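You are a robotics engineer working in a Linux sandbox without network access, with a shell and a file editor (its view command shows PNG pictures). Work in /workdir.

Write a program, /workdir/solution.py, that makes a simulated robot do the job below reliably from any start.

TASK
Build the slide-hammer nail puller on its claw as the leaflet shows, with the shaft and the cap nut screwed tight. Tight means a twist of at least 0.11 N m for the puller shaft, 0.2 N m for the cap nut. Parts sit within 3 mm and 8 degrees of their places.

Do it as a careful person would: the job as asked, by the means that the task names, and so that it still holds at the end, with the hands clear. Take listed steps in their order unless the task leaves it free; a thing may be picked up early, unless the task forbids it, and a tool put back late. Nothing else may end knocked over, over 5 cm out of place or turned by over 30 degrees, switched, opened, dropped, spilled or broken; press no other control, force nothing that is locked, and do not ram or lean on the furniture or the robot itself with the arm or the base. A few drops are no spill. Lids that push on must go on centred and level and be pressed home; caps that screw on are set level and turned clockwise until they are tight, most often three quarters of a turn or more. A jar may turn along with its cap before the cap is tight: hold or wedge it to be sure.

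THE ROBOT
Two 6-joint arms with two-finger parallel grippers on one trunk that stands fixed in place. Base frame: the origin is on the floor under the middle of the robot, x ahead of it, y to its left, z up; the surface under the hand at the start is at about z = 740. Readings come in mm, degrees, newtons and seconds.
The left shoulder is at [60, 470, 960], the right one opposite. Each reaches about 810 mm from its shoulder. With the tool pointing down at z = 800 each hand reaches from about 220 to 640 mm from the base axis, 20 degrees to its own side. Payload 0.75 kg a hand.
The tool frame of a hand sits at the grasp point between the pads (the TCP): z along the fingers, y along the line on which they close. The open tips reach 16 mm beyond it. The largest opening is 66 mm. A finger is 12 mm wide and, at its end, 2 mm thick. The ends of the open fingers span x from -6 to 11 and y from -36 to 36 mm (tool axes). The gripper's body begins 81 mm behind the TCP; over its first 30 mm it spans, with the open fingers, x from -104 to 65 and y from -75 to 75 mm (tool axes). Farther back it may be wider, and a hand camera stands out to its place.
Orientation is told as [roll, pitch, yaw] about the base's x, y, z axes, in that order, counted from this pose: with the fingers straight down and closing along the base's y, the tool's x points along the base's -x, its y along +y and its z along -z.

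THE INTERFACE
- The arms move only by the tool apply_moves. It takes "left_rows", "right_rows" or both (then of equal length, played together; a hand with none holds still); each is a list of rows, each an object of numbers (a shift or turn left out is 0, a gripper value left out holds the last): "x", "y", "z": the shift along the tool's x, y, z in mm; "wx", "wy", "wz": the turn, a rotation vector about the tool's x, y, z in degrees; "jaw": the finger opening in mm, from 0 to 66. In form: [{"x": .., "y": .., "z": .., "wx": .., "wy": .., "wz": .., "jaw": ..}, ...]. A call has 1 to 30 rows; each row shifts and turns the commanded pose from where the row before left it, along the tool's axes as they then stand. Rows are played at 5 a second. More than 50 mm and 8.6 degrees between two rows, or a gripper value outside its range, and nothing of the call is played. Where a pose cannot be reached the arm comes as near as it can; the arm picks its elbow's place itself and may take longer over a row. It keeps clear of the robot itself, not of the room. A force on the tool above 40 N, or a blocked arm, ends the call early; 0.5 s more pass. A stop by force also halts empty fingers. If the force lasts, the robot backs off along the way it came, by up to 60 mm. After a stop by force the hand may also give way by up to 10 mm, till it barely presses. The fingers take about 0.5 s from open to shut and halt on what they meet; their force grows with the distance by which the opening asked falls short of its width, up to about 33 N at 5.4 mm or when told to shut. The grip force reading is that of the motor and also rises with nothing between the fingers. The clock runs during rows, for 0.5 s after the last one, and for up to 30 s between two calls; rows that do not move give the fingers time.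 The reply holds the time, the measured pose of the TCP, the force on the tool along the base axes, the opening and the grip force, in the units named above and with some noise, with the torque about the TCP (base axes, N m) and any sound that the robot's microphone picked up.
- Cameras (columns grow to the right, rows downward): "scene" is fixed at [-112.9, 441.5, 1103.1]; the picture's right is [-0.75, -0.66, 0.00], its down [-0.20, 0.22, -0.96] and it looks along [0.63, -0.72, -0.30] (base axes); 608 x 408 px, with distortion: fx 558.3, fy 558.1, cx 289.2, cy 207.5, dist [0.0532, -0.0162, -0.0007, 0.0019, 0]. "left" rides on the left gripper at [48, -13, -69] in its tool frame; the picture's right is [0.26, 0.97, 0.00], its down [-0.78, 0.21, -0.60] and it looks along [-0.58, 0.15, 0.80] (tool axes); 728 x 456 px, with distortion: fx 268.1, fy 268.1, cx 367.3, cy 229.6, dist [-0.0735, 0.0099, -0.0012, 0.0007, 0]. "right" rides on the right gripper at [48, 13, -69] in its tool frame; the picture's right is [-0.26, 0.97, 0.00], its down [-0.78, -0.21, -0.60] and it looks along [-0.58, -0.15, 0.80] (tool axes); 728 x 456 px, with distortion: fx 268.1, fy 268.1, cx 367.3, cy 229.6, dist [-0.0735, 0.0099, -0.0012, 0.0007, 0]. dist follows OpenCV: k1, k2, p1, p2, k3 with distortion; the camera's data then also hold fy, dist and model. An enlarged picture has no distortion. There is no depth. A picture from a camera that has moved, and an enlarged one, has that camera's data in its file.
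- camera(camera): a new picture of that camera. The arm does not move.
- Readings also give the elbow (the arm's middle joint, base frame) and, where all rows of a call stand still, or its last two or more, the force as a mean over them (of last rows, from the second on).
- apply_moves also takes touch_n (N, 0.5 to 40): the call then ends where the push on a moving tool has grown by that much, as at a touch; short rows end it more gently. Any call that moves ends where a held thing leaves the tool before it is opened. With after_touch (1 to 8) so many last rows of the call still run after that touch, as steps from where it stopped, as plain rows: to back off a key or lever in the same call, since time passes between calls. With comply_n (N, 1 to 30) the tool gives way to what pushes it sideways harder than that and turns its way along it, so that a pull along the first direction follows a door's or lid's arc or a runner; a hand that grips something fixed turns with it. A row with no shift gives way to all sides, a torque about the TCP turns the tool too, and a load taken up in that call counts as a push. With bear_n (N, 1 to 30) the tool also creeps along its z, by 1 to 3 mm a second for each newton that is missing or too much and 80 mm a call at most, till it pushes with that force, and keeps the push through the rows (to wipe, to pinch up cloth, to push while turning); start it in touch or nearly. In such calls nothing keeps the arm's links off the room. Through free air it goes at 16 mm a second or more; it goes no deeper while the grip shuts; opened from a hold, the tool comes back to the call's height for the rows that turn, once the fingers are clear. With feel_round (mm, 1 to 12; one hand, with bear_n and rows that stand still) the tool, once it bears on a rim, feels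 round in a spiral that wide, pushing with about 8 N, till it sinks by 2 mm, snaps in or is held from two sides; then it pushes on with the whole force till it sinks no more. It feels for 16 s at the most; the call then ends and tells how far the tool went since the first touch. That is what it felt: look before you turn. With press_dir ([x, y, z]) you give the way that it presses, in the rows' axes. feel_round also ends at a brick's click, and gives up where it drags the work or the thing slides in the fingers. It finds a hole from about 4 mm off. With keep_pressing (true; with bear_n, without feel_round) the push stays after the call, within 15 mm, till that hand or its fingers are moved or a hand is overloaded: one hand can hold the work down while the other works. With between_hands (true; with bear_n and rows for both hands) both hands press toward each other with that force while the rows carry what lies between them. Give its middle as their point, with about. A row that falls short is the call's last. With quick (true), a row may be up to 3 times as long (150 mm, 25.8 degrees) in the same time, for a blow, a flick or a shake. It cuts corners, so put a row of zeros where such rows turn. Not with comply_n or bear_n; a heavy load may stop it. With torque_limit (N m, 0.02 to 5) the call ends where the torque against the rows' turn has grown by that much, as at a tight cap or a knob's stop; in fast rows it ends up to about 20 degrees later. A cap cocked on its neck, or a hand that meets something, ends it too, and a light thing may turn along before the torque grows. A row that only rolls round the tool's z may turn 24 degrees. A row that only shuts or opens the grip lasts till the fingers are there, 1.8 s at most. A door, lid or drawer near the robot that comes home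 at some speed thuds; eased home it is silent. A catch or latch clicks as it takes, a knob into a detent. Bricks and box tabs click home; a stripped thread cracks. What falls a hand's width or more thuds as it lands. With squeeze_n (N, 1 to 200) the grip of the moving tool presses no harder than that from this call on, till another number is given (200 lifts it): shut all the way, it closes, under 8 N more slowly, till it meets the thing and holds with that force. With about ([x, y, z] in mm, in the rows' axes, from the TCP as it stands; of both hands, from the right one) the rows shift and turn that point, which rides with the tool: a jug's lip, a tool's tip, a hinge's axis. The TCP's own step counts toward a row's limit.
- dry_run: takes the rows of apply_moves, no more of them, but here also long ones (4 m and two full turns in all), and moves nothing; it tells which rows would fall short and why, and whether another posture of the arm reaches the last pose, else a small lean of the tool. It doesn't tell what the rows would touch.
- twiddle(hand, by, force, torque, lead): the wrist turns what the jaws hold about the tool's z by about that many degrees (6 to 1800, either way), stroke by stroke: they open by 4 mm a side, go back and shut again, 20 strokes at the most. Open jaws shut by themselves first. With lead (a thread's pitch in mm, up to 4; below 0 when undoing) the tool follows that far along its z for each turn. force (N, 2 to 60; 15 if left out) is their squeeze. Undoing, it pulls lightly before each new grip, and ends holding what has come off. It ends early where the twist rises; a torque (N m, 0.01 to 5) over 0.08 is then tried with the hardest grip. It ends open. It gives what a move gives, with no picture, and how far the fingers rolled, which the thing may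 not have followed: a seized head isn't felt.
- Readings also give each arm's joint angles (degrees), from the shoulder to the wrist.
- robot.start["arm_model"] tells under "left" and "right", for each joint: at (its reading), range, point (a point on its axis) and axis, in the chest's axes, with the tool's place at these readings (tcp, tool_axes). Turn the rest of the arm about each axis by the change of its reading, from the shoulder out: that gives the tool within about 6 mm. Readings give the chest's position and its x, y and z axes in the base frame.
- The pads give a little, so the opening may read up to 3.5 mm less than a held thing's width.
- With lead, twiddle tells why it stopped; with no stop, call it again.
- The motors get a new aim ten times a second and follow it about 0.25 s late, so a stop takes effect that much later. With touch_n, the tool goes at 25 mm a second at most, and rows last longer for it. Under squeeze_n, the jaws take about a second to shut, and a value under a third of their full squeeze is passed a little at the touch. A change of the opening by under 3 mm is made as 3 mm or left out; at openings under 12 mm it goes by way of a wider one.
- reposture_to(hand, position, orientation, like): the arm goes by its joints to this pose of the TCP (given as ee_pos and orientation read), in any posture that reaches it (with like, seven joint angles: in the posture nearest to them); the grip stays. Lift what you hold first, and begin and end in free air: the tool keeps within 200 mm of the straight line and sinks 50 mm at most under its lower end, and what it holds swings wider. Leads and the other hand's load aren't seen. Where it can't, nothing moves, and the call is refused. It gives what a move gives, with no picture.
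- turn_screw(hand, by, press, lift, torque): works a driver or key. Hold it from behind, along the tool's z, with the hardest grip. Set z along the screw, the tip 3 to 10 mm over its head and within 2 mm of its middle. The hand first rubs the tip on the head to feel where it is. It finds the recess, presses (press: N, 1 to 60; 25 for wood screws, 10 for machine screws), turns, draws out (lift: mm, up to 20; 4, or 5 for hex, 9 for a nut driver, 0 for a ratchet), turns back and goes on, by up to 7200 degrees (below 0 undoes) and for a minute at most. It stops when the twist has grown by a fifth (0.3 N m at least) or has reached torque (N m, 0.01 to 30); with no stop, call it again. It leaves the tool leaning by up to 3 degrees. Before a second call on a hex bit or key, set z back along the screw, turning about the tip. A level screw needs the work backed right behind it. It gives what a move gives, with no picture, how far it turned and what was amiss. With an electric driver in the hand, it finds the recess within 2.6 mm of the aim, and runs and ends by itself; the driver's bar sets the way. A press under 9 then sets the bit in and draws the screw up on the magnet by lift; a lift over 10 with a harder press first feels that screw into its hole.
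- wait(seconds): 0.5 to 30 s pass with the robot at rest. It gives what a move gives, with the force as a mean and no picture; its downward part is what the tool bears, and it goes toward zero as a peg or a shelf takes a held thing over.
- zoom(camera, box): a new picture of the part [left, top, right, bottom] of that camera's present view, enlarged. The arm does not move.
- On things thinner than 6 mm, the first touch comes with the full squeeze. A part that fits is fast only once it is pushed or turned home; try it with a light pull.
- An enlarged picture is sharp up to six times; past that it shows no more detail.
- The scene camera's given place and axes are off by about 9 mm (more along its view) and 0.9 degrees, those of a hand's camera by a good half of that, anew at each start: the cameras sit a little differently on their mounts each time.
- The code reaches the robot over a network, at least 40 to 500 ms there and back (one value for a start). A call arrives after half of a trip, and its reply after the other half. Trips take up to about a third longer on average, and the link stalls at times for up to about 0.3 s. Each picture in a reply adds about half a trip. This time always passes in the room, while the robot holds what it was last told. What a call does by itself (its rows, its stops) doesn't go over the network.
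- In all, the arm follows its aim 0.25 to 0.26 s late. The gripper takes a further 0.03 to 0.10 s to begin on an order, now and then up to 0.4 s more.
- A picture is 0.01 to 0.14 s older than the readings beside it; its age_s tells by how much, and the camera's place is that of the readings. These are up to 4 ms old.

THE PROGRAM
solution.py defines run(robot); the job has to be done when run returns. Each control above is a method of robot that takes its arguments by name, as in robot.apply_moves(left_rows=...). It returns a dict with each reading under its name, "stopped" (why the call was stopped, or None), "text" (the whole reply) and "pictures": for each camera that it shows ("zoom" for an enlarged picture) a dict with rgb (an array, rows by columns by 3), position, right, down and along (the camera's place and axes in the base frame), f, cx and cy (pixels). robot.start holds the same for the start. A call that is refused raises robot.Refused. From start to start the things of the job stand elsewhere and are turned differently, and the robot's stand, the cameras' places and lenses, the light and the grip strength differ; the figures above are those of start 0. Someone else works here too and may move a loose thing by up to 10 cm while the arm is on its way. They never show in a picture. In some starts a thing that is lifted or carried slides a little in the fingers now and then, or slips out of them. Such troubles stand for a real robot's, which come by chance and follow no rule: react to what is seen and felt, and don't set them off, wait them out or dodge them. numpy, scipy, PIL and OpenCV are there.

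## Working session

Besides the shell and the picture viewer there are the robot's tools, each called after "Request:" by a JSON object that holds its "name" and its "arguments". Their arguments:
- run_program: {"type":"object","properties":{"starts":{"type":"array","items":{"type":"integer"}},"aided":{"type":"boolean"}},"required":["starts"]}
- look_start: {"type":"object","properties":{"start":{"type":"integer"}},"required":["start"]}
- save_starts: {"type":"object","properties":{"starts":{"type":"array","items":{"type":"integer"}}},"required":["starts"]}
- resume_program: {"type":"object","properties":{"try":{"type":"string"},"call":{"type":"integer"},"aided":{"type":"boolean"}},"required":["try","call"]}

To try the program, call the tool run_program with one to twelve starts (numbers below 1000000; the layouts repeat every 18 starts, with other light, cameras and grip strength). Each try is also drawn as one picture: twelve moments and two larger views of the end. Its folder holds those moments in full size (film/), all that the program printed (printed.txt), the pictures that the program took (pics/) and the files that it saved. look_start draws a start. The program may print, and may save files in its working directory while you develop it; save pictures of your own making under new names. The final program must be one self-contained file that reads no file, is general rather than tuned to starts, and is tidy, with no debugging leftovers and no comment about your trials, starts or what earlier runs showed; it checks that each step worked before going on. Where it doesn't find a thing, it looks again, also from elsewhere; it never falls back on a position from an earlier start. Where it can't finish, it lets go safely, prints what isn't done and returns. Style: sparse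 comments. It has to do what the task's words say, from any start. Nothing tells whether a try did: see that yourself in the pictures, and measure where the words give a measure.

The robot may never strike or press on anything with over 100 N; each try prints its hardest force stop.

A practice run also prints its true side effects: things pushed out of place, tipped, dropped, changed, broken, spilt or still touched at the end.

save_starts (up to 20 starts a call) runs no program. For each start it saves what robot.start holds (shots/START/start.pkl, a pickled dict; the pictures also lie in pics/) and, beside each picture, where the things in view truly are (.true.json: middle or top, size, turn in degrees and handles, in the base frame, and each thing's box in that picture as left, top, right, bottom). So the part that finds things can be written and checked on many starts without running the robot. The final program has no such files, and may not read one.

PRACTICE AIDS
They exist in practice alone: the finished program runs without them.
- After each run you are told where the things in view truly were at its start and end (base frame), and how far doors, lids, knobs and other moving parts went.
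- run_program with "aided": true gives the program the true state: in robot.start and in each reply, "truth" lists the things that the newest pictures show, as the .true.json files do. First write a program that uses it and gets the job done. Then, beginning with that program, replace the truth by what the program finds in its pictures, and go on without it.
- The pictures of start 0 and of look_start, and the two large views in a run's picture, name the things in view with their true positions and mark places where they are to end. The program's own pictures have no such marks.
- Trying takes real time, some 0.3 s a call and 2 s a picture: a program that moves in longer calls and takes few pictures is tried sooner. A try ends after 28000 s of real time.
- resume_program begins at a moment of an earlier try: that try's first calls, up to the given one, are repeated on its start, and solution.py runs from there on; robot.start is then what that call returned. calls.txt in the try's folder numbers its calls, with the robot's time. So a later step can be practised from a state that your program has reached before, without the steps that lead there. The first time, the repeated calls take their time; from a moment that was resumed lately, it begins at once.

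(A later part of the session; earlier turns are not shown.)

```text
truly, at the start (base frame, mm): anvil ring middle [410.0, -270.0, 744.0], turned 112.0 degrees; rubber buffer middle [430.0, -30.0, 745.0], turned 135.0 degrees; sliding weight middle [275.0, -329.0, 769.0], turned -7.0 degrees; stop collar middle [482.0, -324.0, 746.0], turned 78.0 degrees; brass ferrule middle [550.0, -182.0, 744.0], turned -124.0 degrees; leather grip middle [562.0, -115.0, 749.0], turned 82.0 degrees; white spacer middle [362.0, -17.0, 744.0], turned 171.0 degrees; leather grip middle [283.0, 2.0, 749.0], turned -2.0 degrees; brass ferrule middle [340.0, 110.0, 744.0], turned 58.0 degrees; puller shaft middle [286.0, -161.0, 760.0], turned 180.0 degrees; cap nut middle [497.0, -37.0, 750.0], turned 122.0 degrees; tote end middle [410.0, -477.0, 827.0], turned -90.0 degrees; tote end middle [410.0, -519.0, 827.0], turned -90.0 degrees; wax middle [315.0, 175.0, 749.0], turned -78.0 degrees; pins middle [405.0, 175.0, 749.0], turned -95.0 degrees; puller claw middle [450.0, -131.0, 765.0], turned -90.0 degrees
truly, at the end (base frame, mm): anvil ring middle [410.0, -270.0, 744.0], turned 112.0 degrees; rubber buffer middle [430.0, -30.0, 745.0], turned 135.0 degrees; sliding weight middle [275.0, -329.0, 769.0], turned -7.0 degrees; stop collar middle [482.0, -324.0, 746.0], turned 78.0 degrees; brass ferrule middle [550.0, -182.0, 744.0], turned -124.0 degrees; leather grip middle [562.0, -115.0, 749.0], turned 82.0 degrees; white spacer middle [362.0, -17.0, 744.0], turned 171.0 degrees; leather grip middle [283.0, 2.0, 749.0], turned -2.0 degrees; brass ferrule middle [340.0, 110.0, 744.0], turned 58.0 degrees; puller shaft middle [286.0, -161.0, 760.0], turned 180.0 degrees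; cap nut middle [497.0, -37.0, 750.0], turned 122.0 degrees; tote end middle [410.0, -477.0, 827.0], turned -90.0 degrees; tote end middle [410.0, -519.0, 827.0], turned -90.0 degrees; blue card box left front ear middle [324.0, 491.0, 741.0], turned to -0.0 degrees (shut 90.0, open 0.0); cross divider middle [410.0, -561.0, 770.0], turned -90.0 degrees; blue card box front wall middle [326.0, 380.0, 741.0], turned to -0.0 degrees (shut 90.0, open 0.0)
truly, parts that move: blue card box left front ear turns from 90 (shut) to 0 (open) degrees: -0 at the start, -0 to -0 on the way, -0 at the end; blue card box inner wall turns from 90 (shut) to 0 (open) degrees: 0 at the start, 0 to 0 on the way, 0 at the end; blue card box wall top turns from 90 (shut) to 0 (open) degrees: -0 at the start, -0 to -0 on the way, -0 at the end; blue card box front wall turns from 90 (shut) to 0 (open) degrees: -0 at the start, -0 to -0 on the way, -0 at the end; blue card box right front ear turns from 90 (shut) to 0 (open) degrees: -0 at the start, -0 to -0 on the way, -0 at the end; blue card box right back ear turns from 90 (shut) to 0 (open) degrees: 0 at the start, 0 to 0 on the way, 0 at the end; blue card box back wall turns from 90 (shut) to 0 (open) degrees: -0 at the start, -0 to -0 on the way, -0 at the end; blue card box right side turns from 90 (shut) to 0 (open) degrees: 0 at the start, 0 to 0 on the way, 0 at the end
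Traceback (most recent call last):
  File "solution.py", line 1703, in run
    try: JOB[0].run()
         ~~~~~~~~~~^^
  File "solution.py", line 1663, in run
    self.survey()
    ~~~~~~~~~~~^^
  File "solution.py", line 1125, in survey
    self.map_bench(views)
    ~~~~~~~~~~~~~~^^^^^^^
  File "solution.py", line 1102, in map_bench
    features = calibrate(self.arms, views)
  File "solution.py", line 458, in calibrate
    say('calibration', support.astype(int), np.median(norm(miss, axis=1)).round(2), 'slip', x[36:].reshape(n, 6).std(0), '\n', x[:18], '\n', x[18:36])  #dbg
    ~~~^^^^^^^^^^^^^^^^^^^^^^^^^^^^^^^^^^^^^^^^^^^^^^^^^^^^^^^^^^^^^^^^^^^^^^^^^^^^^^^^^^^^^^^^^^^^^^^^^^^^^^^^^^^^^^^^^^^^^^^^^^^^^^^^^^^^^^^^^^^^^^^
  File "solution.py", line 1685, in say
    with open('log.txt', 'a') as f: print(int(max(a.reply['time'] for a in JOB[0].arms)) if JOB else '', *[round(float(w), 2) if isinstance(w, float) else w for w in words], file=f)
                                    ~~~~~^^^^^^^^^^^^^^^^^^^^^^^^^^^^^^^^^^^^^^^^^^^^^^^^^^^^^^^^^^^^^^^^^^^^^^^^^^^^^^^^^^^^^^^^^^^^^^^^^^^^^^^^^^^^^^^^^^^^^^^^^^^^^^^^^^^^^^^^^^^^
TypeError: <lambda>() got an unexpected keyword argument 'file'

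During handling of the above exception, another exception occurred:

Traceback (most recent call last):
  File "solution.py", line 1704, in run
    except Exception: say(traceback.format_exc())
                      ~~~^^^^^^^^^^^^^^^^^^^^^^^^
  File "solution.py", line 1685, in say
    with open('log.txt', 'a') as f: print(int(max(a.reply['time'] for a in JOB[0].arms)) if JOB else '', *[round(float(w), 2) if isinstance(w, float) else w for w in words], file=f)
                                    ~~~~~^^^^^^^^^^^^^^^^^^^^^^^^^^^^^^^^^^^^^^^^^^^^^^^^^^^^^^^^^^^^^^^^^^^^^^^^^^^^^^^^^^^^^^^^^^^^^^^^^^^^^^^^^^^^^^^^^^^^^^^^^^^^^^^^^^^^^^^^^^^^
TypeError: <lambda>() got an unexpected keyword argument 'file'
```

```bash
cd /workdir; ls; ls p tools; cat p/dev.py; cat tools/b.sh; wc -l p/*.py
```

```text
__pycache__
p
p_v1
pics
runs
shots
solution.py
src
start0
tools
p:
1kin.py
2view.py
3arm.py
4cal.py
5fit.py
6bench.py
7room.py
8job.py
dev.py

tools:
b.sh
ba.py
fitk.py
last.sh
lay.py
mk.sh
mock.py
mont.py
off.py
rect.py
sh.py
sub.py
sum.sh


import pickle, traceback
np.set_printoptions(precision=1, suppress=True, linewidth=220)
MOVES = []; SHOTS = []; JOB = []
def say(*words):
    with open('log.txt', 'a') as f: print(int(max(a.reply['time'] for a in JOB[0].arms)) if JOB else '', *[round(float(w), 2) if isinstance(w, float) else w for w in words], file=f)
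def keep(name, x):
    with open(name + '.pkl', 'wb') as f: pickle.dump(x, f)
def true_of(arm, names):
    return [(t['name'][:9], t['centre'], t.get('yaw'), t.get('tilt'), t.get('foot_top_z')) for t in arm.reply.get('truth', []) if t['name'] in names and (t['name'] not in ('brass ferrule', 'leather grip') or norm(np.array(t['centre']) - arm.pose()[0]) < 70)]
def note(tag, arm, part):
    say(tag, part.name, arm.name, 'F', arm.get('wrist_force'), 'T', arm.reply[arm.name + '_wrist_torque'], 'o', arm.get('opening'), arm.reply.get('heard', ''), true_of(arm, [part.name]))
def shot(tag, arm, part, views, origin, axis, share, extra=None):
    if 'truth' in arm.robot.start: arm.reply = arm.robot.wait(seconds=0.5)
    guess = arm.held() if arm.load else (part.origin, part.axis)
    say(tag, len(SHOTS), part.name, 'share', share, 'moved', None if guess[0] is None else origin - guess[0], 'lean', (axis - guess[1]) / DEG, *(['post', extra[3], extra[1] - extra[4]] if extra else []))
    d = dict(tag=tag, part=JOB[0].parts.index(part), arm=arm.name, pose=arm.pose(), opening=arm.get('opening'), guess=guess, fit=(origin, axis, share), extra=extra, truth=arm.reply.get('truth'),
             views=[dict(png=cv2.imencode('.png', v.rgb)[1], focal=v.focal, centre=v.centre, dist=v.dist, p=v.p, R=v.R, arm=v.arm.name, free=cv2.imencode('.png', v.free)[1]) for v in views])
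    keep(f'shot{len(SHOTS):02d}', d); SHOTS.append(1)
print = lambda *w: say('PRINT', *w)
def hook(arm): pass
def run(robot):
    JOB.append(Job(robot))
    try: JOB[0].run()
    except Exception: say(traceback.format_exc())
    if 'truth' in robot.start:
        names = {p.name for p in JOB[0].parts}
        T = robot.camera(camera='scene')['truth']; S = robot.start['truth']
        say('FINAL', [(t['name'][:4], *[int(c) for c in t['centre']], t.get('tilt')) for t in sorted(T, key=lambda t: t['centre'][2]) if t['name'] in names], 'claw', [t['centre'] for t in S + T if t['name'].endswith('claw')])
    say('END')
cat p/[0-9]*.py p/dev.py "$@" > solution.py; python -m pyflakes solution.py 2>/dev/null | grep -v unused; python -m py_compile solution.py; date +%T
  101 p/1kin.py
   50 p/2view.py
  207 p/3arm.py
  122 p/4cal.py
   77 p/5fit.py
  237 p/6bench.py
  224 p/7room.py
  660 p/8job.py
   31 p/dev.py
 1709 total
```

```bash
cd /workdir; cat p/1kin.py p/2view.py p/3arm.py
```

```text
"""Builds the slide-hammer nail puller on its claw. Lengths are in mm, in the base frame."""
import contextlib
import itertools
from collections import namedtuple

import cv2
import numpy as np
from scipy import ndimage, sparse
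from scipy.optimize import least_squares, linear_sum_assignment
from scipy.sparse.csgraph import connected_components, dijkstra
from scipy.spatial.transform import Rotation

DEG = np.pi / 180
UP = np.array([0., 0., 1.])
TABLE = 740.
UPPER_ARM, FOREARM, HAND, CRANK = np.hypot(300, 60), 300., 199.7, np.arctan2(60, 300)
HOME = np.array([0, -26, 112, 0, 95, 0]) * DEG
REACH = np.array([550, 550, 400, 160, 250, 100])  # about how far each joint swings the hand, per radian
norm = np.linalg.norm


class Trouble(Exception):
    """A step did not work out."""


class GiveUp(Exception):
    """The job cannot be finished."""


# ---------------------------------------------------------------- geometry

def rot(axis, angle):
    angle = np.asarray(angle, float)
    i, j = (axis + 1) % 3, (axis + 2) % 3
    R = np.zeros(angle.shape + (3, 3))
    R[..., axis, axis] = 1
    R[..., i, i] = R[..., j, j] = np.cos(angle)
    R[..., j, i] = np.sin(angle)
    R[..., i, j] = -np.sin(angle)
    return R


def turn(vector):
    return Rotation.from_rotvec(vector).as_matrix()


def rotvec(R):
    return Rotation.from_matrix(R).as_rotvec()


def inv(R):
    return np.swapaxes(R, -1, -2)


def unit(v):
    return v / np.maximum(norm(v, axis=-1, keepdims=True), 1e-12)


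def wrap(angle):
    return (angle + np.pi) % (2 * np.pi) - np.pi


def heading(v):
    return np.arctan2(v[1], v[0]) / DEG


def tool(azimuth, tilt, roll=0):
    """Tool axes with the fingers leaning from straight down by tilt toward azimuth."""
    return rot(2, azimuth * DEG) @ rot(1, (180 - tilt) * DEG) @ rot(2, roll * DEG)


def frame(axis):
    x = unit(np.cross([0., 1, 0] if abs(axis[2]) > 0.7 else UP, axis))
    return np.array([x, np.cross(axis, x), axis]).T


def chain(q):
    """TCP, tool axes, wrist and elbow, counted from the shoulder."""
    q = np.moveaxis(q, -1, 0)
    swing = rot(2, q[0])
    elbow = (swing @ rot(1, q[1] + CRANK))[..., 2] * UPPER_ARM
    fore = swing @ rot(1, q[1] + q[2])
    wrist = elbow + fore[..., 2] * FOREARM
    R = fore @ rot(2, q[3]) @ rot(1, q[4]) @ rot(2, q[5])
    return wrist + R[..., 2] * HAND, R, wrist, elbow


def unchain(p, R, bend):
    """Joint angles with the wrist bent to the given side; NaN where out of reach."""
    w = p - R[..., 2] * HAND
    d = norm(w, axis=-1)
    d = np.where((d > 150) & (d < UPPER_ARM + FOREARM - 4), d, np.nan)
    q0 = np.arctan2(w[..., 1], w[..., 0])
    chord = np.arctan2(np.hypot(w[..., 0], w[..., 1]), w[..., 2])
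    q1 = chord - np.arccos((UPPER_ARM ** 2 + d * d - FOREARM ** 2) / (2 * UPPER_ARM * d)) - CRANK
    pitch = chord + np.arccos((FOREARM ** 2 + d * d - UPPER_ARM ** 2) / (2 * FOREARM * d))
    M = inv(rot(2, q0) @ rot(1, pitch)) @ R
    q3 = np.arctan2(bend * M[..., 1, 2], bend * M[..., 0, 2])
    q4 = bend * np.arccos(np.clip(M[..., 2, 2], -1, 1))
    q5 = np.arctan2(bend * M[..., 2, 1], -bend * M[..., 2, 0])
    return np.stack([q0, q1, pitch - q1, q3, q4, q5], -1)


class View:
    """A picture together with the place and axes of its camera."""

    def __init__(self, picture):
        self.rgb = picture['rgb']
        self.size = np.array(self.rgb.shape[1::-1])
        self.focal = np.array([picture['f'], picture.get('fy', picture['f'])])
        self.centre = np.array([picture['cx'], picture['cy']])
        self.dist = np.array(picture.get('dist', [0.] * 5), float)
        self.p = np.array(picture['position'], float)
        self.R = turn(rotvec(np.array([picture[k] for k in ('right', 'down', 'along')]).T))
        self.free = np.ones(self.rgb.shape[:2], np.uint8)
        self.fields = {}

    def project(self, X):
        Y = (np.asarray(X, float) - self.p) @ self.R
        n = Y[..., :2] / np.maximum(Y[..., 2:], 1e-3)
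        if self.dist.any():
            x, y, k = n[..., 0], n[..., 1], self.dist
            r = np.minimum(x * x + y * y, 6)
            g = 1 + r * (k[0] + r * (k[1] + r * k[4]))
            n = np.stack([x * g + 2 * k[2] * x * y + k[3] * (r + 2 * x * x),
                          y * g + 2 * k[3] * x * y + k[2] * (r + 2 * y * y)], -1)
        return np.clip(n * self.focal + self.centre, -1e4, 1e4)

    def undistort(self, uv):
        K = np.array([[self.focal[0], 0, self.centre[0]], [0, self.focal[1], self.centre[1]], [0, 0, 1]])
        uv = np.array(uv, float).reshape(-1, 1, 2)
        return cv2.undistortPointsIter(uv, K, self.dist, None, None, (3, 30, 1e-9))[:, 0]

    def sample(self, uv, image):
        flat = uv.reshape(-1, 2).astype(np.float32)
        rows = np.resize(flat, (len(flat) // 1024 + 1, 1024, 2))
        out = cv2.remap(image, rows, None, cv2.INTER_LINEAR)
        return out.reshape((-1,) + image.shape[2:])[:len(flat)].reshape(uv.shape[:-1] + image.shape[2:])

    def shows(self, uv):
        return np.all((uv > 2) & (uv < self.size - 3), -1) & (self.sample(uv, self.free) > 0)

    def edges(self, blur):
        """Squared colour contrast per pixel, as a vector at twice the angle of the edge's normal."""
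        blur = 0.8 * 1.4 ** round(np.log(max(blur, 0.8) / 0.8) / np.log(1.4))
        if blur not in self.fields:
            tone = cv2.GaussianBlur(16 * np.sqrt(self.rgb.astype(np.float32) + 4), (0, 0), blur)
            gy, gx = (g * np.float32(2.5 * blur) for g in np.gradient(tone, axis=(0, 1)))
            self.fields = dict(list(self.fields.items())[-1:])
            self.fields[blur] = np.dstack([np.sum(gx * gx - gy * gy, 2), np.sum(2 * gx * gy, 2)])
        return self.fields[blur]


# ---------------------------------------------------------------- arms

class Arm:
    """One arm. Poses are true ones: the readings corrected by the calibrated errors."""

    def __init__(self, robot, name):
        self.robot, self.name, self.reply = robot, name, robot.start
        self.side = 1 if name == 'left' else -1
        self.sign = np.array([-1., 1, 1, -1, 1, -1]) if name == 'left' else np.ones(6)
        model = robot.start['arm_model'][name]
        self.shoulder = np.round(robot.start['chest position']) + model['point'][1]
        self.limits = np.sort(np.delete(model['range'], 2, 0) * self.sign[:, None], 1) * DEG
        self.lens = View(robot.start['pictures'][name])
        self.mounts = []
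        self.note_mount(self.lens)
        self.errors = np.zeros(18)  # joint zeros; shift and turn of the shoulder; of the camera
        self.jaw, self.load, self.bias = 66., None, np.zeros(6)
        self.resync()

    def get(self, what):
        return np.array(self.reply[f'{self.name}_{what}'], float)

    def read_pose(self):
        R = Rotation.from_euler('xyz', self.get('orientation'), degrees=True).as_matrix()
        return self.get('ee_pos'), R @ np.diag([-1., 1, -1])

    def joints(self, pose=None, rough=None):
        """Joint angles, refined by the finer reading of the pose."""
        p, R = pose or self.read_pose()
        if rough is None:
            rough = np.delete(self.get('joint angles'), 2) * self.sign * DEG

        def misfit(q):
            a, A = chain(q)[:2]
            return np.r_[(a + self.shoulder - p) / 0.1, rotvec(A @ R.T) / (0.05 * DEG), (q - rough) / (0.2 * DEG)]
        return least_squares(misfit, rough, method='lm').x

    def resync(self):
        self.sent = self.read_pose()
        self.q = self.joints()
        self.goal, self.sense = self.q.copy(), np.zeros(6)

    def links(self, q, errors=None):
        errors = self.errors if errors is None else errors
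        p, R, wrist, elbow = chain(q + errors[:6] * DEG)
        base, B = self.shoulder + errors[6:9], turn(errors[9:12] * DEG)
        return base + p @ B.T, B @ R, base + wrist @ B.T, base + elbow @ B.T

    def pose(self):
        return self.links(self.q)[:2]

    def aimed(self):
        return self.links(self.goal)[:2]

    def solve(self, p, R, bend=1):
        B = turn(self.errors[9:12] * DEG)
        return unchain((p - self.shoulder - self.errors[6:9]) @ B, B.T @ R, bend) - self.errors[:6] * DEG

    def usable(self, q, bent=11):
        """Inside the joint ranges, and neither elbow nor wrist near to straight."""
        inside = np.all((q > self.limits[:, 0] + 4 * DEG) & (q < self.limits[:, 1] - 4 * DEG), -1)
        return inside & (abs(q[..., 4]) > bent * DEG) & (q[..., 2] > 30 * DEG)

    def note_mount(self, view):
        p, R = self.read_pose()
        self.mounts.append(np.r_[(view.p - p) @ R, rotvec(R.T @ view.R)])
        self.mount = np.median(self.mounts, 0)

    def camera_on(self, p, R, errors=None):
        errors = self.errors if errors is None else errors
        return p + R @ (self.mount[:3] + errors[12:15]), R @ turn(errors[15:] * DEG) @ turn(self.mount[3:])

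    def camera(self, q, errors=None):
        return self.camera_on(*self.links(q, errors)[:2], errors)

    def adopt(self, view, rough=None):
        """Gives a fresh picture its joint angles and its true camera pose."""
        R = view.R @ turn(self.mount[3:]).T
        view.arm, view.q = self, self.joints((view.p - R @ self.mount[:3], R), rough)
        view.p, view.R = self.camera(view.q)
        return view

    def picture(self):
        return self.adopt(View(self.robot.camera(camera=self.name)['pictures'][self.name]))

    def zoom(self, point, reach):
        """An enlarged picture of all within reach of the point."""
        self.lens.p, self.lens.R = self.camera(self.q)
        uv = self.lens.project(point + reach * np.r_[np.eye(3), -np.eye(3)])
        half = np.maximum(np.ptp(uv, axis=0) / 2, 20)
        half = min(max(half / self.lens.size), 0.45) * self.lens.size
        middle = np.clip(self.lens.project(point), half + 1, self.lens.size - half - 1)
        box = [int(v) for v in np.r_[middle - half, middle + half]]
        self.q = (view := self.adopt(View(self.robot.zoom(camera=self.name, box=box)['pictures']['zoom']))).q
        return view

    def lag(self, q, sense):
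        """How far the command has to lead each joint against its weight and friction."""
        elbow = np.sin(q[1] + CRANK) * UPPER_ARM
        wrist = elbow + np.sin(q[1] + q[2]) * FOREARM
        weight = 9.81e-3 * (0.86 * elbow + 1.2 * wrist + 64 * np.sin(q[1] + q[2] + q[4]))
        high = np.array([.13, 1.05 - .1 * weight, .38, .35, 0, .25])
        low = np.array([-.13, .78 - .25 * weight, -.38, -.05, -.35, -.4])
        return ((high + low) / 2 + sense * (high - low) / 2) * DEG

    def follow(self, path, jaw=None, hold=1, **options):
        """Plays a path of joint angles. Returns why it was stopped, if it was."""
        commands = []
        for q in path:
            self.sense = np.clip(self.sense + (q - self.goal) / (0.08 * DEG), -1, 1)
            self.goal = q
            commands.append(q + self.lag(q, self.sense) + self.bias)
        rows = []
        for q in commands + commands[-1:] * hold:
            p, R = chain(q)[:2]
            p = p + self.shoulder
            a, A = self.sent
            step = np.r_[(p - a) @ A, rotvec(A.T @ R) / DEG]
            parts = int(max(norm(step[:3]) / 49, norm(step[3:]) / 8.5)) + 1
            for k in range(parts):
                shift = step[:3] @ turn(step[3:] * DEG * k / parts)
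                rows.append(dict(zip(('x', 'y', 'z', 'wx', 'wy', 'wz'), (np.r_[shift, step[3:]] / parts).tolist())))
            self.sent = p, R
        if jaw is not None:
            self.jaw = rows[0]['jaw'] = float(jaw)
        for i in range(0, len(rows), 30):
            self.reply = self.robot.apply_moves(**{self.name + '_rows': rows[i:i + 30]}, **options)
            if self.reply['stopped']:
                say(self.name, 'arm', self.reply['stopped'][:110], self.pose()[0])  #dbg
                self.resync()
                self.check_load()
                return self.reply['stopped']
        self.q = self.joints()
        hook(self)  #dbg
        self.check_load()
        return None

    def check_load(self):
        if self.load and self.jaw == 0 and (self.get('opening') < 5 or 'left the tool' in str(self.reply['stopped'])):
            raise Trouble(f'the {self.unload().name} slipped out of the fingers')

    def unload(self):
        part, self.load, self.bias = self.load, None, np.zeros(6)
        if part:
            part.near = self.pose()[0]
        return part

    def release(self, jaw):
        self.unload()
        self.grip(jaw, squeeze_n=200)

    def take(self, part, origin, axis, centred=False):
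        """Notes how the part lies in the fingers."""
        p, R = self.pose()
        keep = [1, not centred, 1]
        spot, z = (origin - p) @ R * keep, unit(axis @ R * keep)
        x = unit(np.cross([0., 1, 0], z))
        self.load, part.origin, part.spot, part.hold = part, None, spot, np.array([x, np.cross(z, x), z])

    def held(self):
        p, R = self.pose()
        return p + R @ self.load.spot, R @ self.load.hold[2]

    def grip(self, jaw, **options):
        self.follow([self.goal], jaw, **options)
        return self.get('opening')

    def facing(self):
        return heading(np.cross(self.pose()[1][:, 1], UP))

    def slide(self, shift, **options):
        p, R = self.aimed()
        path = self.solve(p + np.linspace(0, 1, 2 + int(norm(shift) / 12))[1:, None] * shift, R, np.sign(self.goal[4]))
        if np.isfinite(path).any():
            self.follow(path[np.isfinite(path).all(1)], hold=0, **options)

    def hides(self, view, X):
        """Which of the points the fingers hide from a camera."""
        p, R = self.pose()
        eye, X, hidden = (view.p - p) @ R, (X - p) @ R, False
        for y in np.outer([1, -1], self.get('opening') / 2 + np.array([0.5, 4])).ravel():
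            t = (y - eye[1]) / (X[:, 1] - eye[1] + 1e-9)
            x, _, z = (eye + t[:, None] * (X - eye)).T
            hidden |= (t > 0) & (t < 1.03) & (z < 17.5) & (z > -70) & (x > -3 - 0.38 * (16 - z)) & (x < 10.5 + 0.48 * (16 - z))
        return hidden


def joint_line(a, b):
    """Close steps from one posture to another; the wrist passes through straight by its pitch alone."""
    corners = [a, b]
    if a[4] * b[4] < 0:
        middle = a + (b - a) * a[4] / (a[4] - b[4])
        corners[1:1] = [middle + np.eye(6)[4] * np.clip(end[4], -9 * DEG, 9 * DEG) for end in (a, b)]
    return np.concatenate([np.linspace(u, v, int(norm((v - u) * REACH) / 12) + 2) for u, v in zip(corners, corners[1:])])


def paced(path, speed=1.):
    """Picks rows along a path of close steps, so that the move starts and ends gently."""
    p, R = chain(path)[:2]
    rows = np.max([norm(np.diff(p, axis=0), axis=1) / 40, norm(rotvec(inv(R[:-1]) @ R[1:]), axis=1) / (7.5 * DEG),
                   abs(np.diff(path, axis=0)).max(1) / (12 * DEG)], 0)
    along = np.cumsum(np.r_[0, rows + 1e-9] / speed)
    n = int(along[-1]) + 2
    steps = np.minimum(np.minimum(np.arange(n) + 1, n - np.arange(n)), 2)
    return np.stack([np.interp(np.cumsum(steps) / steps.sum() * along[-1], along, column) for column in path.T], 1)
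```

```bash
cd /workdir; cat p/4cal.py p/5fit.py p/6bench.py
```

```text
# ---------------------------------------------------------------- calibration

def mask_fingers(views):
    """Marks what the open fingers leave free: they are dark in most of a hand's pictures."""
    grey = np.median([cv2.cvtColor(v.rgb, cv2.COLOR_RGB2GRAY) for v in views], 0)
    dark = ndimage.binary_opening(grey < 0.55 * np.median(grey[:len(grey) // 4]), iterations=2)
    return (~ndimage.binary_dilation(ndimage.binary_closing(np.pad(dark, 9, 'edge'), iterations=8)[9:-9, 9:-9],
                                     iterations=6)).astype(np.uint8)


def feature_tracks(views):
    """Picture number, point number and undistorted place of features seen three times or more."""
    sift = cv2.SIFT_create(1800, contrastThreshold=0.01, enable_precise_upscale=True)
    places, looks = [], []
    for v in views:
        keys, look = sift.detectAndCompute(cv2.cvtColor(v.rgb, cv2.COLOR_RGB2GRAY), v.free)
        places.append(v.undistort([k.pt for k in keys]))
        looks.append(np.sqrt(look / look.sum(1, keepdims=True)))
    first = np.cumsum([0] + [len(p) for p in places])
    links = []
    for i, j in itertools.combinations(range(len(views)), 2):
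        like = looks[i] @ looks[j].T
        a, b = np.arange(len(like)), like.argmax(1)
        best, mutual = like[a, b], like.argmax(0)[b] == a
        like[a, b] = 0
        good = mutual & (1 - best < 0.6 * (1 - like.max(1)))
        a, b = a[good], b[good]
        if len(a) < 20:
            continue
        E, kept = cv2.findEssentialMat(places[i][a], places[j][b], np.eye(3), cv2.RANSAC, 0.999, 0.003)
        if E is None or E.shape != (3, 3) or kept.sum() < 18:
            continue
        if min(norm(rotvec(R @ views[i].R.T @ views[j].R)) for R in cv2.decomposeEssentialMat(E)[:2]) < 14 * DEG:
            links.append(np.c_[a + first[i], b + first[j]][kept[:, 0] > 0])
    if not links:
        raise Trouble('the pictures of the bench do not match')
    links = np.concatenate(links).T
    point = connected_components(sparse.coo_matrix((np.ones(links.shape[1]), links), (first[-1],) * 2), False)[1]
    view = np.repeat(np.arange(len(views)), np.diff(first))
    count = np.bincount(point)
    distinct = np.bincount(np.unique(np.c_[point, view], axis=0)[:, 0])
    good = ((count >= 3) & (count == distinct))[point]
    return view[good], np.unique(point[good], return_inverse=True)[1], np.concatenate(places)[good]


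def blocks(values, columns, width):
    """A sparse matrix with one small block in each block row."""
    n, rows, cols = values.shape
    return sparse.bsr_matrix((values, columns, np.arange(n + 1)), (n * rows, width * cols)).tocsr()


def calibrate(arms, views):
    """Bundle adjustment of both arms' joint zeros, shoulder poses and camera mounts. Returns the features' places."""
    view, point, seen = feature_tracks(views)
    n, m = len(views), point.max() + 1
    spread = np.r_[np.tile(np.repeat([1, 2.5, 1.5, .3, 5, .7], 3), 2), np.tile(np.repeat([.25, .04], 3), n)]
    x = np.r_[arms[0].errors, arms[1].errors, np.zeros(6 * n)]

    def cameras(x):
        errors = dict(zip(arms, x[:36].reshape(2, 18)))
        P, R = map(np.array, zip(*(v.arm.camera(v.q, errors[v.arm]) for v in views)))
        slip = x[36:].reshape(n, 6)
        return P + slip[:, :3], turn(slip[:, 3:] * DEG) @ R

    def per_point(values):
        total = np.zeros((m,) + values.shape[1:])
        np.add.at(total, point, values)
        return total

    P, R = cameras(x)
    moved = (cameras(x + 0.01 * step) for step in np.eye(len(x))[:36])
    basis = np.c_[np.array([np.c_[p - P, rotvec(r @ inv(R)) / DEG].ravel() / 0.01 for p, r in moved]).T, np.eye(6 * n)]
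    rays = unit(np.einsum('nij,nj->ni', R[view], np.c_[seen, np.ones(len(seen))]))
    across = np.eye(3) - rays[:, :, None] * rays[:, None]
    X = np.linalg.solve(per_point(across) + 1e-6 * np.eye(3), per_point(across @ P[view, :, None]))[..., 0]
    sound = (np.linalg.eigvalsh(per_point(across))[:, 0] > 0.03)[point]
    for step in range(28):
        arm = X[point] - P[view]
        Y = np.einsum('nji,nj->ni', R[view], arm)
        sound &= (per_point(1. * (Y[:, 2] < 60)) == 0)[point]
        Y[:, 2] = np.maximum(Y[:, 2], 60)
        miss = (Y[:, :2] / Y[:, 2:] - seen) * views[0].focal
        weight = sound / np.hypot(1, norm(miss, axis=1) / max(0.5, 20 * 0.75 ** step)) / 0.4
        J = np.concatenate([np.broadcast_to(np.eye(2), (len(Y), 2, 2)), -Y[:, :2, None] / Y[:, 2:, None]], 2)
        J = J @ inv(R[view]) * (weight * views[0].focal[0] / Y[:, 2])[:, None, None]
        A, B = blocks(np.concatenate([-J, np.cross(J, arm[:, None]) * DEG], 2), view, n), blocks(J, point, m)
        V = blocks(np.linalg.inv(per_point(inv(J) @ J) + 1e-4 * np.eye(3)), np.arange(m), m)
        W, e = A.T @ B, (miss * weight[:, None]).ravel()
        S, g = (A.T @ A - W @ V @ W.T).toarray(), A.T @ e - W @ (V @ (B.T @ e))
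        dx = -np.linalg.solve(basis.T @ S @ basis + np.diag(spread ** -2), basis.T @ g + x / spread ** 2)
        X -= (V @ (B.T @ e + W.T @ (basis @ dx))).reshape(m, 3)
        x += dx
        P, R = cameras(x)
    arms[0].errors, arms[1].errors = x[:18], x[18:36]
    for v, p, r in zip(views, P, R):
        v.p, v.R = p, r
    support = np.bincount(view, sound & (norm(miss, axis=1) < 1), n)
    say('calibration', support.astype(int), np.median(norm(miss, axis=1)).round(2), 'slip', x[36:].reshape(n, 6).std(0), '\n', x[:18], '\n', x[18:36])  #dbg
    if any(sum(s > 25 for s, v in zip(support, views) if v.arm is a) < 7 for a in arms):
        raise Trouble('the arms could not be calibrated')
    return X[per_point(1. * (sound & (norm(miss, axis=1) < 1))) >= 3]


def level_bench(arms, views, feet):
    """Shifts and tilts the calibrated frame so that the feet of the standing parts lie on the bench."""
    middle = feet.mean(0)

    def misfit(u):
        return np.r_[(feet[:, 2] - TABLE + u[0] + np.cross(np.r_[u[1:], 0] * DEG, feet - middle)[:, 2]) / 0.5, u[1:] / 0.5]
    u = least_squares(misfit, np.zeros(3), loss='soft_l1').x
    tilt = turn(np.r_[u[1:], 0] * DEG)
    say('level', u, misfit(u) * .5)  #dbg

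    def moved(X):
        return (X - middle) @ tilt.T + middle + u[0] * UP
    for arm in arms:
        arm.errors[6:9] = moved(arm.shoulder + arm.errors[6:9]) - arm.shoulder
        arm.errors[9:12] = rotvec(tilt @ turn(arm.errors[9:12] * DEG)) / DEG
    for v in views:
        v.p, v.R = moved(v.p), tilt @ v.R


# ---------------------------------------------------------------- fitting turned shapes to edges

def outline(profile, eye):
    """Points, tangents and weights of the edges that an eye sees; all in the shape's own axes."""
    profile = np.array(profile, float)
    step = np.diff(profile, axis=0)
    normal = unit(np.c_[step[:, 1], -step[:, 0]])
    X, T, weight = [], [], []
    for k, (r, z) in enumerate(profile[1:-1]):
        count = int(np.clip(2.4 * r, 16, 40))
        angle = (np.arange(count) + 0.5) * 2 * np.pi / count + k
        out = np.c_[np.cos(angle), np.sin(angle), 0 * angle]
        rim = r * out + z * UP
        facing = sum(1 * (np.sum((n[0] * out + n[1] * UP) * (eye - rim), 1) > 0) for n in normal[k:k + 2])
        hollow = normal[k] @ step[k + 1] > 0
        X.append(rim)
        T.append(np.cross(UP, out))
        weight.append(np.array([0, 0 if hollow else 1, 0.4])[facing])
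    for (r, z), (dr, dz) in zip(profile, step):
        if dz > 2 and norm(eye[:2]) > r + 10:
            t = np.linspace(0, 1, int(np.clip(dz / 1.5, 4, 24)) + 2)[1:-1, None]
            for side in (-1, 1):
                angle = np.arctan2(eye[1], eye[0]) + side * np.arccos(r / norm(eye[:2]))
                out = np.array([np.cos(angle), np.sin(angle), 0])
                X.append((r + dr * t) * out + (z + dz * t) * UP)
                T.append(0 * t + unit(dr * out + dz * UP))
                weight.append(np.full(len(t), 1.5))
    X, T, weight = map(np.concatenate, (X, T, weight))
    return X[weight > 0], T[weight > 0], weight[weight > 0]


def fit(profile, views, origin, axis=UP, shift=(4, 4, 4), lean=(0, 0), hidden=None):
    """Searches the pose in which a turned shape lies best on the pictures' edges.

    Returns its origin, its axis and the share of its outline that was found.
    """
    origin, own = np.array(origin, float), frame(axis)
    span = np.r_[shift, np.multiply(lean, DEG)] + 1e-6
    pivot = np.mean(np.array(profile)[:, 1]) * UP
    rng = np.random.default_rng(0)

    def posed(u):
        R = own @ turn(np.r_[(u * span)[3:], 0])
        return origin + own @ ((u * span)[:3] + pivot) - R @ pivot, R

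    def scores(u, trials, blur):
        p, R = posed(u)
        total, weights = np.zeros(len(trials)), 1e-9
        for v in views:
            X, T, weight = outline(profile, (v.p - p) @ R)
            uv = v.project(p + X @ R.T)
            keep = v.shows(uv) & ~(hidden(v, p + X @ R.T) if hidden else np.zeros(len(X), bool))
            if keep.any():
                X, T, weight, uv = X[keep], T[keep], weight[keep], uv[keep]
                J = [(v.project(a + X @ A.T) - uv) * 20 for a, A in map(posed, u + 0.05 * np.eye(5))]
                t = unit(v.project(p + (X + 0.05 * T) @ R.T) - uv)
                field = v.edges(blur * v.focal[0] / norm(p + R @ pivot - v.p))
                z = v.sample(uv.astype(np.float32) + np.tensordot(np.float32(trials - u), np.float32(J), 1), field)
                contrast = np.sqrt(np.maximum(z[..., 0] * (t[:, 1] ** 2 - t[:, 0] ** 2) - z[..., 1] * 2 * t.prod(1), 0))
                total += contrast / (contrast + 18) @ weight
                weights += weight.sum()
        return total / weights

    best = np.zeros(5)
    trials = rng.uniform(-1, 1, (6000 // max(1, len(views) // 2), 5))
    coarse = max(0.4, 0.14 * np.median(shift))
    for blur in np.maximum(coarse * np.array([1, 1, .6, .4, .25, .1, .1]), 0.2):
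        value = scores(best, trials, blur) - 0.006 * np.sum(trials ** 2, 1)
        elite = trials[np.argsort(-value)[:25]]
        best = elite[0]
        trials = elite[rng.integers(0, 10, 900)] + rng.normal(size=(900, 5)) * (0.5 * elite.std(0) + 0.01)
        trials = np.r_[elite, np.clip(trials, -1.2, 1.2)]
    best = elite[:12].mean(0)
    p, R = posed(best)
    return p, R[:, 2], scores(best, best[None], 0.25)[0]


# ---------------------------------------------------------------- the parts and the bench

class Part:
    """A turned part. Its origin is the middle of its lower face; colour is counted from the bench's wood."""

    def __init__(self, name, width, height, bore=0, colour=(0, 0, 0), profile=None, squeeze=200, heavy=False):
        self.name, self.radius, self.height, self.bore, self.colour = name, width / 2, height, bore / 2, np.array(colour)
        r, b = self.radius, self.bore
        self.profile = profile or [(b, 2), (b, 1), (b + 1, 0), (r - .8, 0), (r, .8), (r, height - .8), (r - .8, height),
                                   (b + 1, height), (b, height - 1), (b, height - 2)]
        self.steps = [(r, 0, height)]
        self.squeeze, self.heavy = squeeze, heavy
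        self.origin, self.axis, self.near, self.misses = None, UP, None, []
        self.spot = self.hold = None  # while held: its origin in the tool's axes, and those axes in its own

    def at(self, height):
        return self.origin + self.axis * height

    def middle(self):
        return self.at(self.height / 2)

    def upright(self):
        return abs(self.axis[2]) > 0.7

    def shell(self):
        """Points on the held part, in the tool's axes."""
        around = rot(2, np.arange(8) * np.pi / 4)[..., 0]
        points = [r * around + z * UP for r, a, b in self.steps for z in np.linspace(a, b, 2 + int(b - a) // 40)]
        return self.spot + np.concatenate(points) @ self.hold

    def distance(self, along, across):
        """From the surface, negative inside, for points given in the part's own axes."""
        gaps = [(across - r, abs(along - (a + b) / 2) - (b - a) / 2) for r, a, b in self.steps]
        return np.min([np.where((u > 0) & (v > 0), np.hypot(u, v), np.maximum(u, v)) for u, v in gaps], 0)

    def gap(self, X):
        along = (X - self.origin) @ self.axis
        return self.distance(along, np.sqrt(np.maximum(np.sum((X - self.origin) ** 2, -1) - along ** 2, 0)))


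ROD = [(6, 23), (6, 145), (4, 145), (4, 220), (3.8, 220), (3.8, 230), (3, 231), (0, 231)]
STUD = [(10, -10), (10, 0), (3.8, 0), (3.8, 11), (3, 12), (0, 12)]
HEX, SHOULDER, CLAW_TOP, PITCH = 22., 145., TABLE + 30, 1.25


def kit():
    """The parts in the leaflet's order."""
    ferrule, grip = (26, 9, 9, (-.26, .09, -.69)), (28, 19, 9, (-.45, .19, .04))
    shaft = Part('puller shaft', 18, 231, 0, (0, -.12, .2), [(0, 0), (9.2, 0), (9.2, HEX), (6, HEX)] + ROD[1:])
    shaft.steps = [(9.2, 0, HEX), (6, 0, SHOULDER), (4, 0, shaft.height)]
    cap = Part('cap nut', 28, 20, 0, (-.44, -.14, .28), [(0, 0), (13, 0), (14, 1), (14, 16), (10.75, 20), (0, 20)])
    shaft.thread, cap.thread = 5., 7.  # how far they go down as they are screwed on
    return [shaft,
            Part('anvil ring', 30, 9, 13, (.25, -.13, .21)),
            Part('rubber buffer', 26, 10, 13, (-.82, -.12, .23), squeeze=9),
            Part('sliding weight', 38, 58, 13, (-.18, .66, .18), heavy=True),
            Part('stop collar', 34, 12, 9, (-.17, -.5, .62)),
            Part('brass ferrule', *ferrule), Part('leather grip', *grip),
            Part('white spacer', 28, 8, 9, (.54, -.16, .24)),
            Part('leather grip', *grip), Part('brass ferrule', *ferrule), cap]


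CELL = 2.
GRID = np.dstack(np.meshgrid(np.arange(120, 800, CELL), np.arange(-600, 600, CELL), indexing='ij'))


def level(z, step=1):
    xy = GRID[::step, ::step]
    return np.dstack([xy, np.full(xy.shape[:2], z)])


def tint(view):
    """Brightness, redness and blueness per pixel, counted from those of the bench's wood."""
    c = np.log(cv2.GaussianBlur(view.rgb.astype(np.float32), (0, 0), 0.7) + 8)
    c = np.dstack([c.mean(2), c[..., 0] - c[..., 1], c[..., 2] - c[..., 1]])
    uv = view.project(level(TABLE, 3))
    bench = view.sample(uv[view.shows(uv)], c)
    warm = bench[(bench[:, 1] > 0) & (bench[:, 1] < 0.5) & (bench[:, 2] < -0.12)]
    return c - (np.median(warm, 0) if len(warm) > 20 else 0)


def laid_out(views, z):
    """The pictures' tints, laid out on the level z; NaN where a picture does not show it."""
    X, layers = level(z), []
    for v in views:
        if not hasattr(v, 'tint'):
            v.tint = tint(v).astype(np.float32)
        uv = v.project(X)
        good = v.shows(uv) & (unit(v.p - X)[..., 2] > 0.5)
        layers.append(np.where(good[..., None], v.sample(uv, v.tint), np.nan))
    return np.array(layers)


def top_view(views, z):
    layers = np.sort(laid_out(views, z), 0)
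    count = np.isfinite(layers).sum(0, keepdims=True)
    return sum(np.take_along_axis(layers, k, 0)[0] for k in (np.maximum(count - 1, 0) // 2, count // 2)) / 2


def likeness(image, colour):
    spread = np.r_[0.45, 0.06 + 0.25 * abs(colour[1:])]
    return np.nan_to_num(np.exp(-0.5 * np.sum(((image - colour) / spread) ** 2, -1))).astype(np.float32)


def peaks(score, count, floor):
    found = np.argwhere((score == ndimage.maximum_filter(score, 11)) & (score > floor))
    return [tuple(at) for at in found[np.argsort(-score[tuple(found.T)])[:count]]]


def best_views(views, point, count=5):
    seeing = [v for v in views if v.shows(v.project(point + 14 * np.r_[np.eye(3), -np.eye(3)])).all()]
    return sorted(seeing, key=lambda v: norm(v.p - point) / v.focal[0] / max(unit(v.p - point)[2], 0.1) ** 0.5)[:count]


def find_upright(parts, views, floor=0.5, avoid=(), rise=1):
    """Places of standing parts by colour and outline: a list of (part, origin)."""
    d = norm(np.dstack(np.mgrid[-14:15, -14:15]) * CELL, axis=2)
    images, spots = {}, []
    for part in {p.name: p for p in parts}.values():
        z = 10 * round(part.height / 10)
        if z not in images:
            images[z] = top_view(views, TABLE + z)
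        face, around = (d > part.bore + 1) & (d < part.radius - 1), (d > part.radius + 3) & (d < part.radius + 11)
        score = cv2.filter2D(likeness(images[z], part.colour), -1, face / face.sum() - around / around.sum())
        for at in peaks(score, 4, 0.12):
            guess = np.r_[GRID[at], TABLE]
            seeing = best_views(views, guess + part.height * UP)
            if seeing and all(norm(guess[:2] - p[:2]) > gap for p, gap in avoid):
                origin, _, share = fit(part.profile, seeing, guess, shift=(6, 6, rise))
                if share > floor:
                    spots.append((part.name, origin, share + 0.15 * score[at]))
    say('spots', [(n[:7], o[:2].round().tolist(), round(float(s), 2)) for n, o, s in spots])  #dbg
    places = [next(i for i, other in enumerate(spots) if norm(other[1] - spot[1]) < 15) for spot in spots]
    worth, which = np.zeros((len(parts), len(spots))), {}
    for (name, origin, value), place in zip(spots, places):
        for i, part in enumerate(parts):
            if part.name == name and value > worth[i, place]:
                worth[i, place], which[i, place] = value, origin
    return [(parts[i], which[i, j]) for i, j in zip(*linear_sum_assignment(-worth)) if worth[i, j] > 0]


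def blobs(part, views, free):
    """Places on the free bench that show a patch of the part's colour."""
    like = likeness(top_view(views, TABLE + part.radius), part.colour)
    patch, around = (cv2.GaussianBlur(like, (0, 0), k * part.radius / CELL) for k in (0.45, 1.5))
    return [np.r_[GRID[at], TABLE] for at in peaks((patch - around) * free, 5, 0.07)]


def find_resting(part, views, place):
    """Tries all ways in which a part can rest near the place: upright, on its side or its head, flat or propped up."""
    sides = rot(2, np.arange(0, 180 if part.bore else 360, 30) * DEG)[..., 0]
    options = []
    for axis, propped in itertools.product([UP, *sides] + [-UP] * (not part.bore), (0, 1)):
        rise, lean = 1 + 6 * propped, 20 * propped
        middle = place + (5 * propped + (part.height / 2 if axis[2] else part.radius)) * UP
        spans = ((9, 9, rise), (lean, lean)) if axis[2] else ((9, rise, 9), (lean, 17))
        origin, axis, share = fit(part.profile, views, middle - axis * part.height / 2, axis, *spans)
        options.append((share - 0.05 * propped, origin, axis))
    say('resting', [round(float(o[0]), 2) for o in options])  #dbg
    return max(options, key=lambda option: option[0])


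def match_lying(part, like, middle, angle, span):
    """Shifts and turns the silhouette of a lying part to where it covers its colour best."""
    along, across = np.mgrid[-6.5:part.height + 7:1 + part.height // 100, -part.radius - 6:part.radius + 6.1]
    gap = part.distance(along, abs(across))
    flat = np.c_[along[gap < 6] - part.height / 2, across[gap < 6]]
    inside = np.clip(0.5 - gap[gap < 6], 0, 1)
    weight = inside / inside.sum() - (1 - inside) / (1 - inside).sum()
    rng = np.random.default_rng(0)
    for scale in 0.6 ** np.arange(6):
        trials = np.r_[np.zeros((1, 3)), rng.uniform(-1, 1, (200, 3)) * span * scale]
        middles, angles = middle + trials[:, :2] @ rot(2, -angle)[:2, :2], angle + trials[:, 2] * DEG
        cells = (middles[:, None] + flat @ rot(2, -angles)[:, :2, :2] - GRID[0, 0]) / CELL
        score = ndimage.map_coordinates(like, np.moveaxis(cells, 2, 0), order=1) @ weight
        middle, angle = middles[score.argmax()], angles[score.argmax()]
    return score.max(), middle, angle


def find_lying(part, views, heights, free=1):
    """Poses of a part on its side with its axis at one of the heights, as (score, origin, axis), best first."""
    offsets = np.dstack(np.mgrid[-60:61, -60:61]) * CELL
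    width = 5 if part.height > 100 else part.radius - 3
    options = []
    for z in heights:
        layers, angles, score = laid_out(views, z), np.arange(0, 180, 6) * DEG, []
        like = likeness(layers, part.colour).sum(0) / np.maximum(np.isfinite(layers[..., 0]).sum(0), min(3, len(views)))
        for angle in angles:
            along, across = np.moveaxis(offsets @ rot(2, angle)[:2, :2], 2, 0)
            bars = [1. * ((abs(along) < part.height / 2) & (abs(across - c) < width)) for c in (0, 2 * width + 8, -2 * width - 8)]
            middle, one, other = (cv2.filter2D(like, -1, bar / bar.sum()) for bar in bars)
            score.append(middle - np.maximum(one, other))
        for at in peaks(np.max(score, 0) * free, 2, 0.1):
            for back in (0, np.pi):
                span = 4 + part.height / 12, 4, min(25, 900 / part.height)
                value, middle, angle = match_lying(part, like, GRID[at], angles[np.argmax(score, 0)[at]] + back, span)
                axis = rot(2, angle)[:, 0]
                options.append((value, np.r_[middle, z] - axis * part.height / 2, axis))
    say('lying', [(round(float(s), 2), o.round().tolist(), round(heading(a))) for s, o, a in options])  #dbg
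    return sorted(options, key=lambda option: -option[0])


def find_plate(views):
    """Middle, size and turn of the blue plate that holds the claw."""
    blue = ndimage.binary_fill_holes(ndimage.binary_opening(top_view(views, TABLE + 8)[..., 2] > 0.16, iterations=2))
    labels, count = ndimage.label(blue)
    boxes = [cv2.minAreaRect(GRID[labels == k + 1].astype(np.float32)) for k in range(count)]
    box = min(boxes, key=lambda b: norm(np.sort(b[1]) - [90, 110]), default=None)
    if box is None or norm(np.sort(box[1]) - [90, 110]) > 25:
        raise Trouble('the plate of the claw is not seen')
    return box


def carve(views, features):
    """Heights, on every third grid line, of all that no picture sees the bench's wood through."""
    heights = np.full(level(0, 3).shape[:2], TABLE)
    woods = [cv2.erode(v.free * ((norm(v.tint[..., 1:], axis=2) < 0.11) & (v.tint[..., 0] > -0.65)), np.ones((2, 2)))
             for v in views]
    for z in TABLE + np.arange(4, 190, 10):
        solid = sum(v.sample(v.project(level(z, 3)), wood) for v, wood in zip(views, woods)) == 0
        heights[solid & (heights >= z - 15)] = z + 6
    near_edge = np.argmax((heights == TABLE).mean(1) > 0.4)
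    heights[:near_edge + 3] = TABLE
    tall, count = ndimage.label(heights > TABLE + 185)
    owner = ndimage.map_coordinates(tall, ((features[:, :2] - GRID[0, 0]) / (3 * CELL)).T, order=0, mode='nearest')
    for k in range(1, count + 1):
        heights[tall == k] = TABLE + 290
        X = features[(owner == k) & (features[:, 2] > TABLE + 15)]
        if len(X) > 40:  # a printed board that leans is drawn in by the plane of its features
            middle = np.median(X, 0)
            plane = least_squares(lambda u: (X - middle) @ [u[0], u[1], -1] + u[2], np.zeros(3), loss='soft_l1')
            if np.mean(abs(plane.fun) < 6) > 0.7:
                board = (GRID[::3, ::3][tall == k] - middle[:2]) @ plane.x[:2] + plane.x[2] + middle[2]
                heights[tall == k] = np.clip(board + 15, TABLE + 15, TABLE + 290)
    return heights
```

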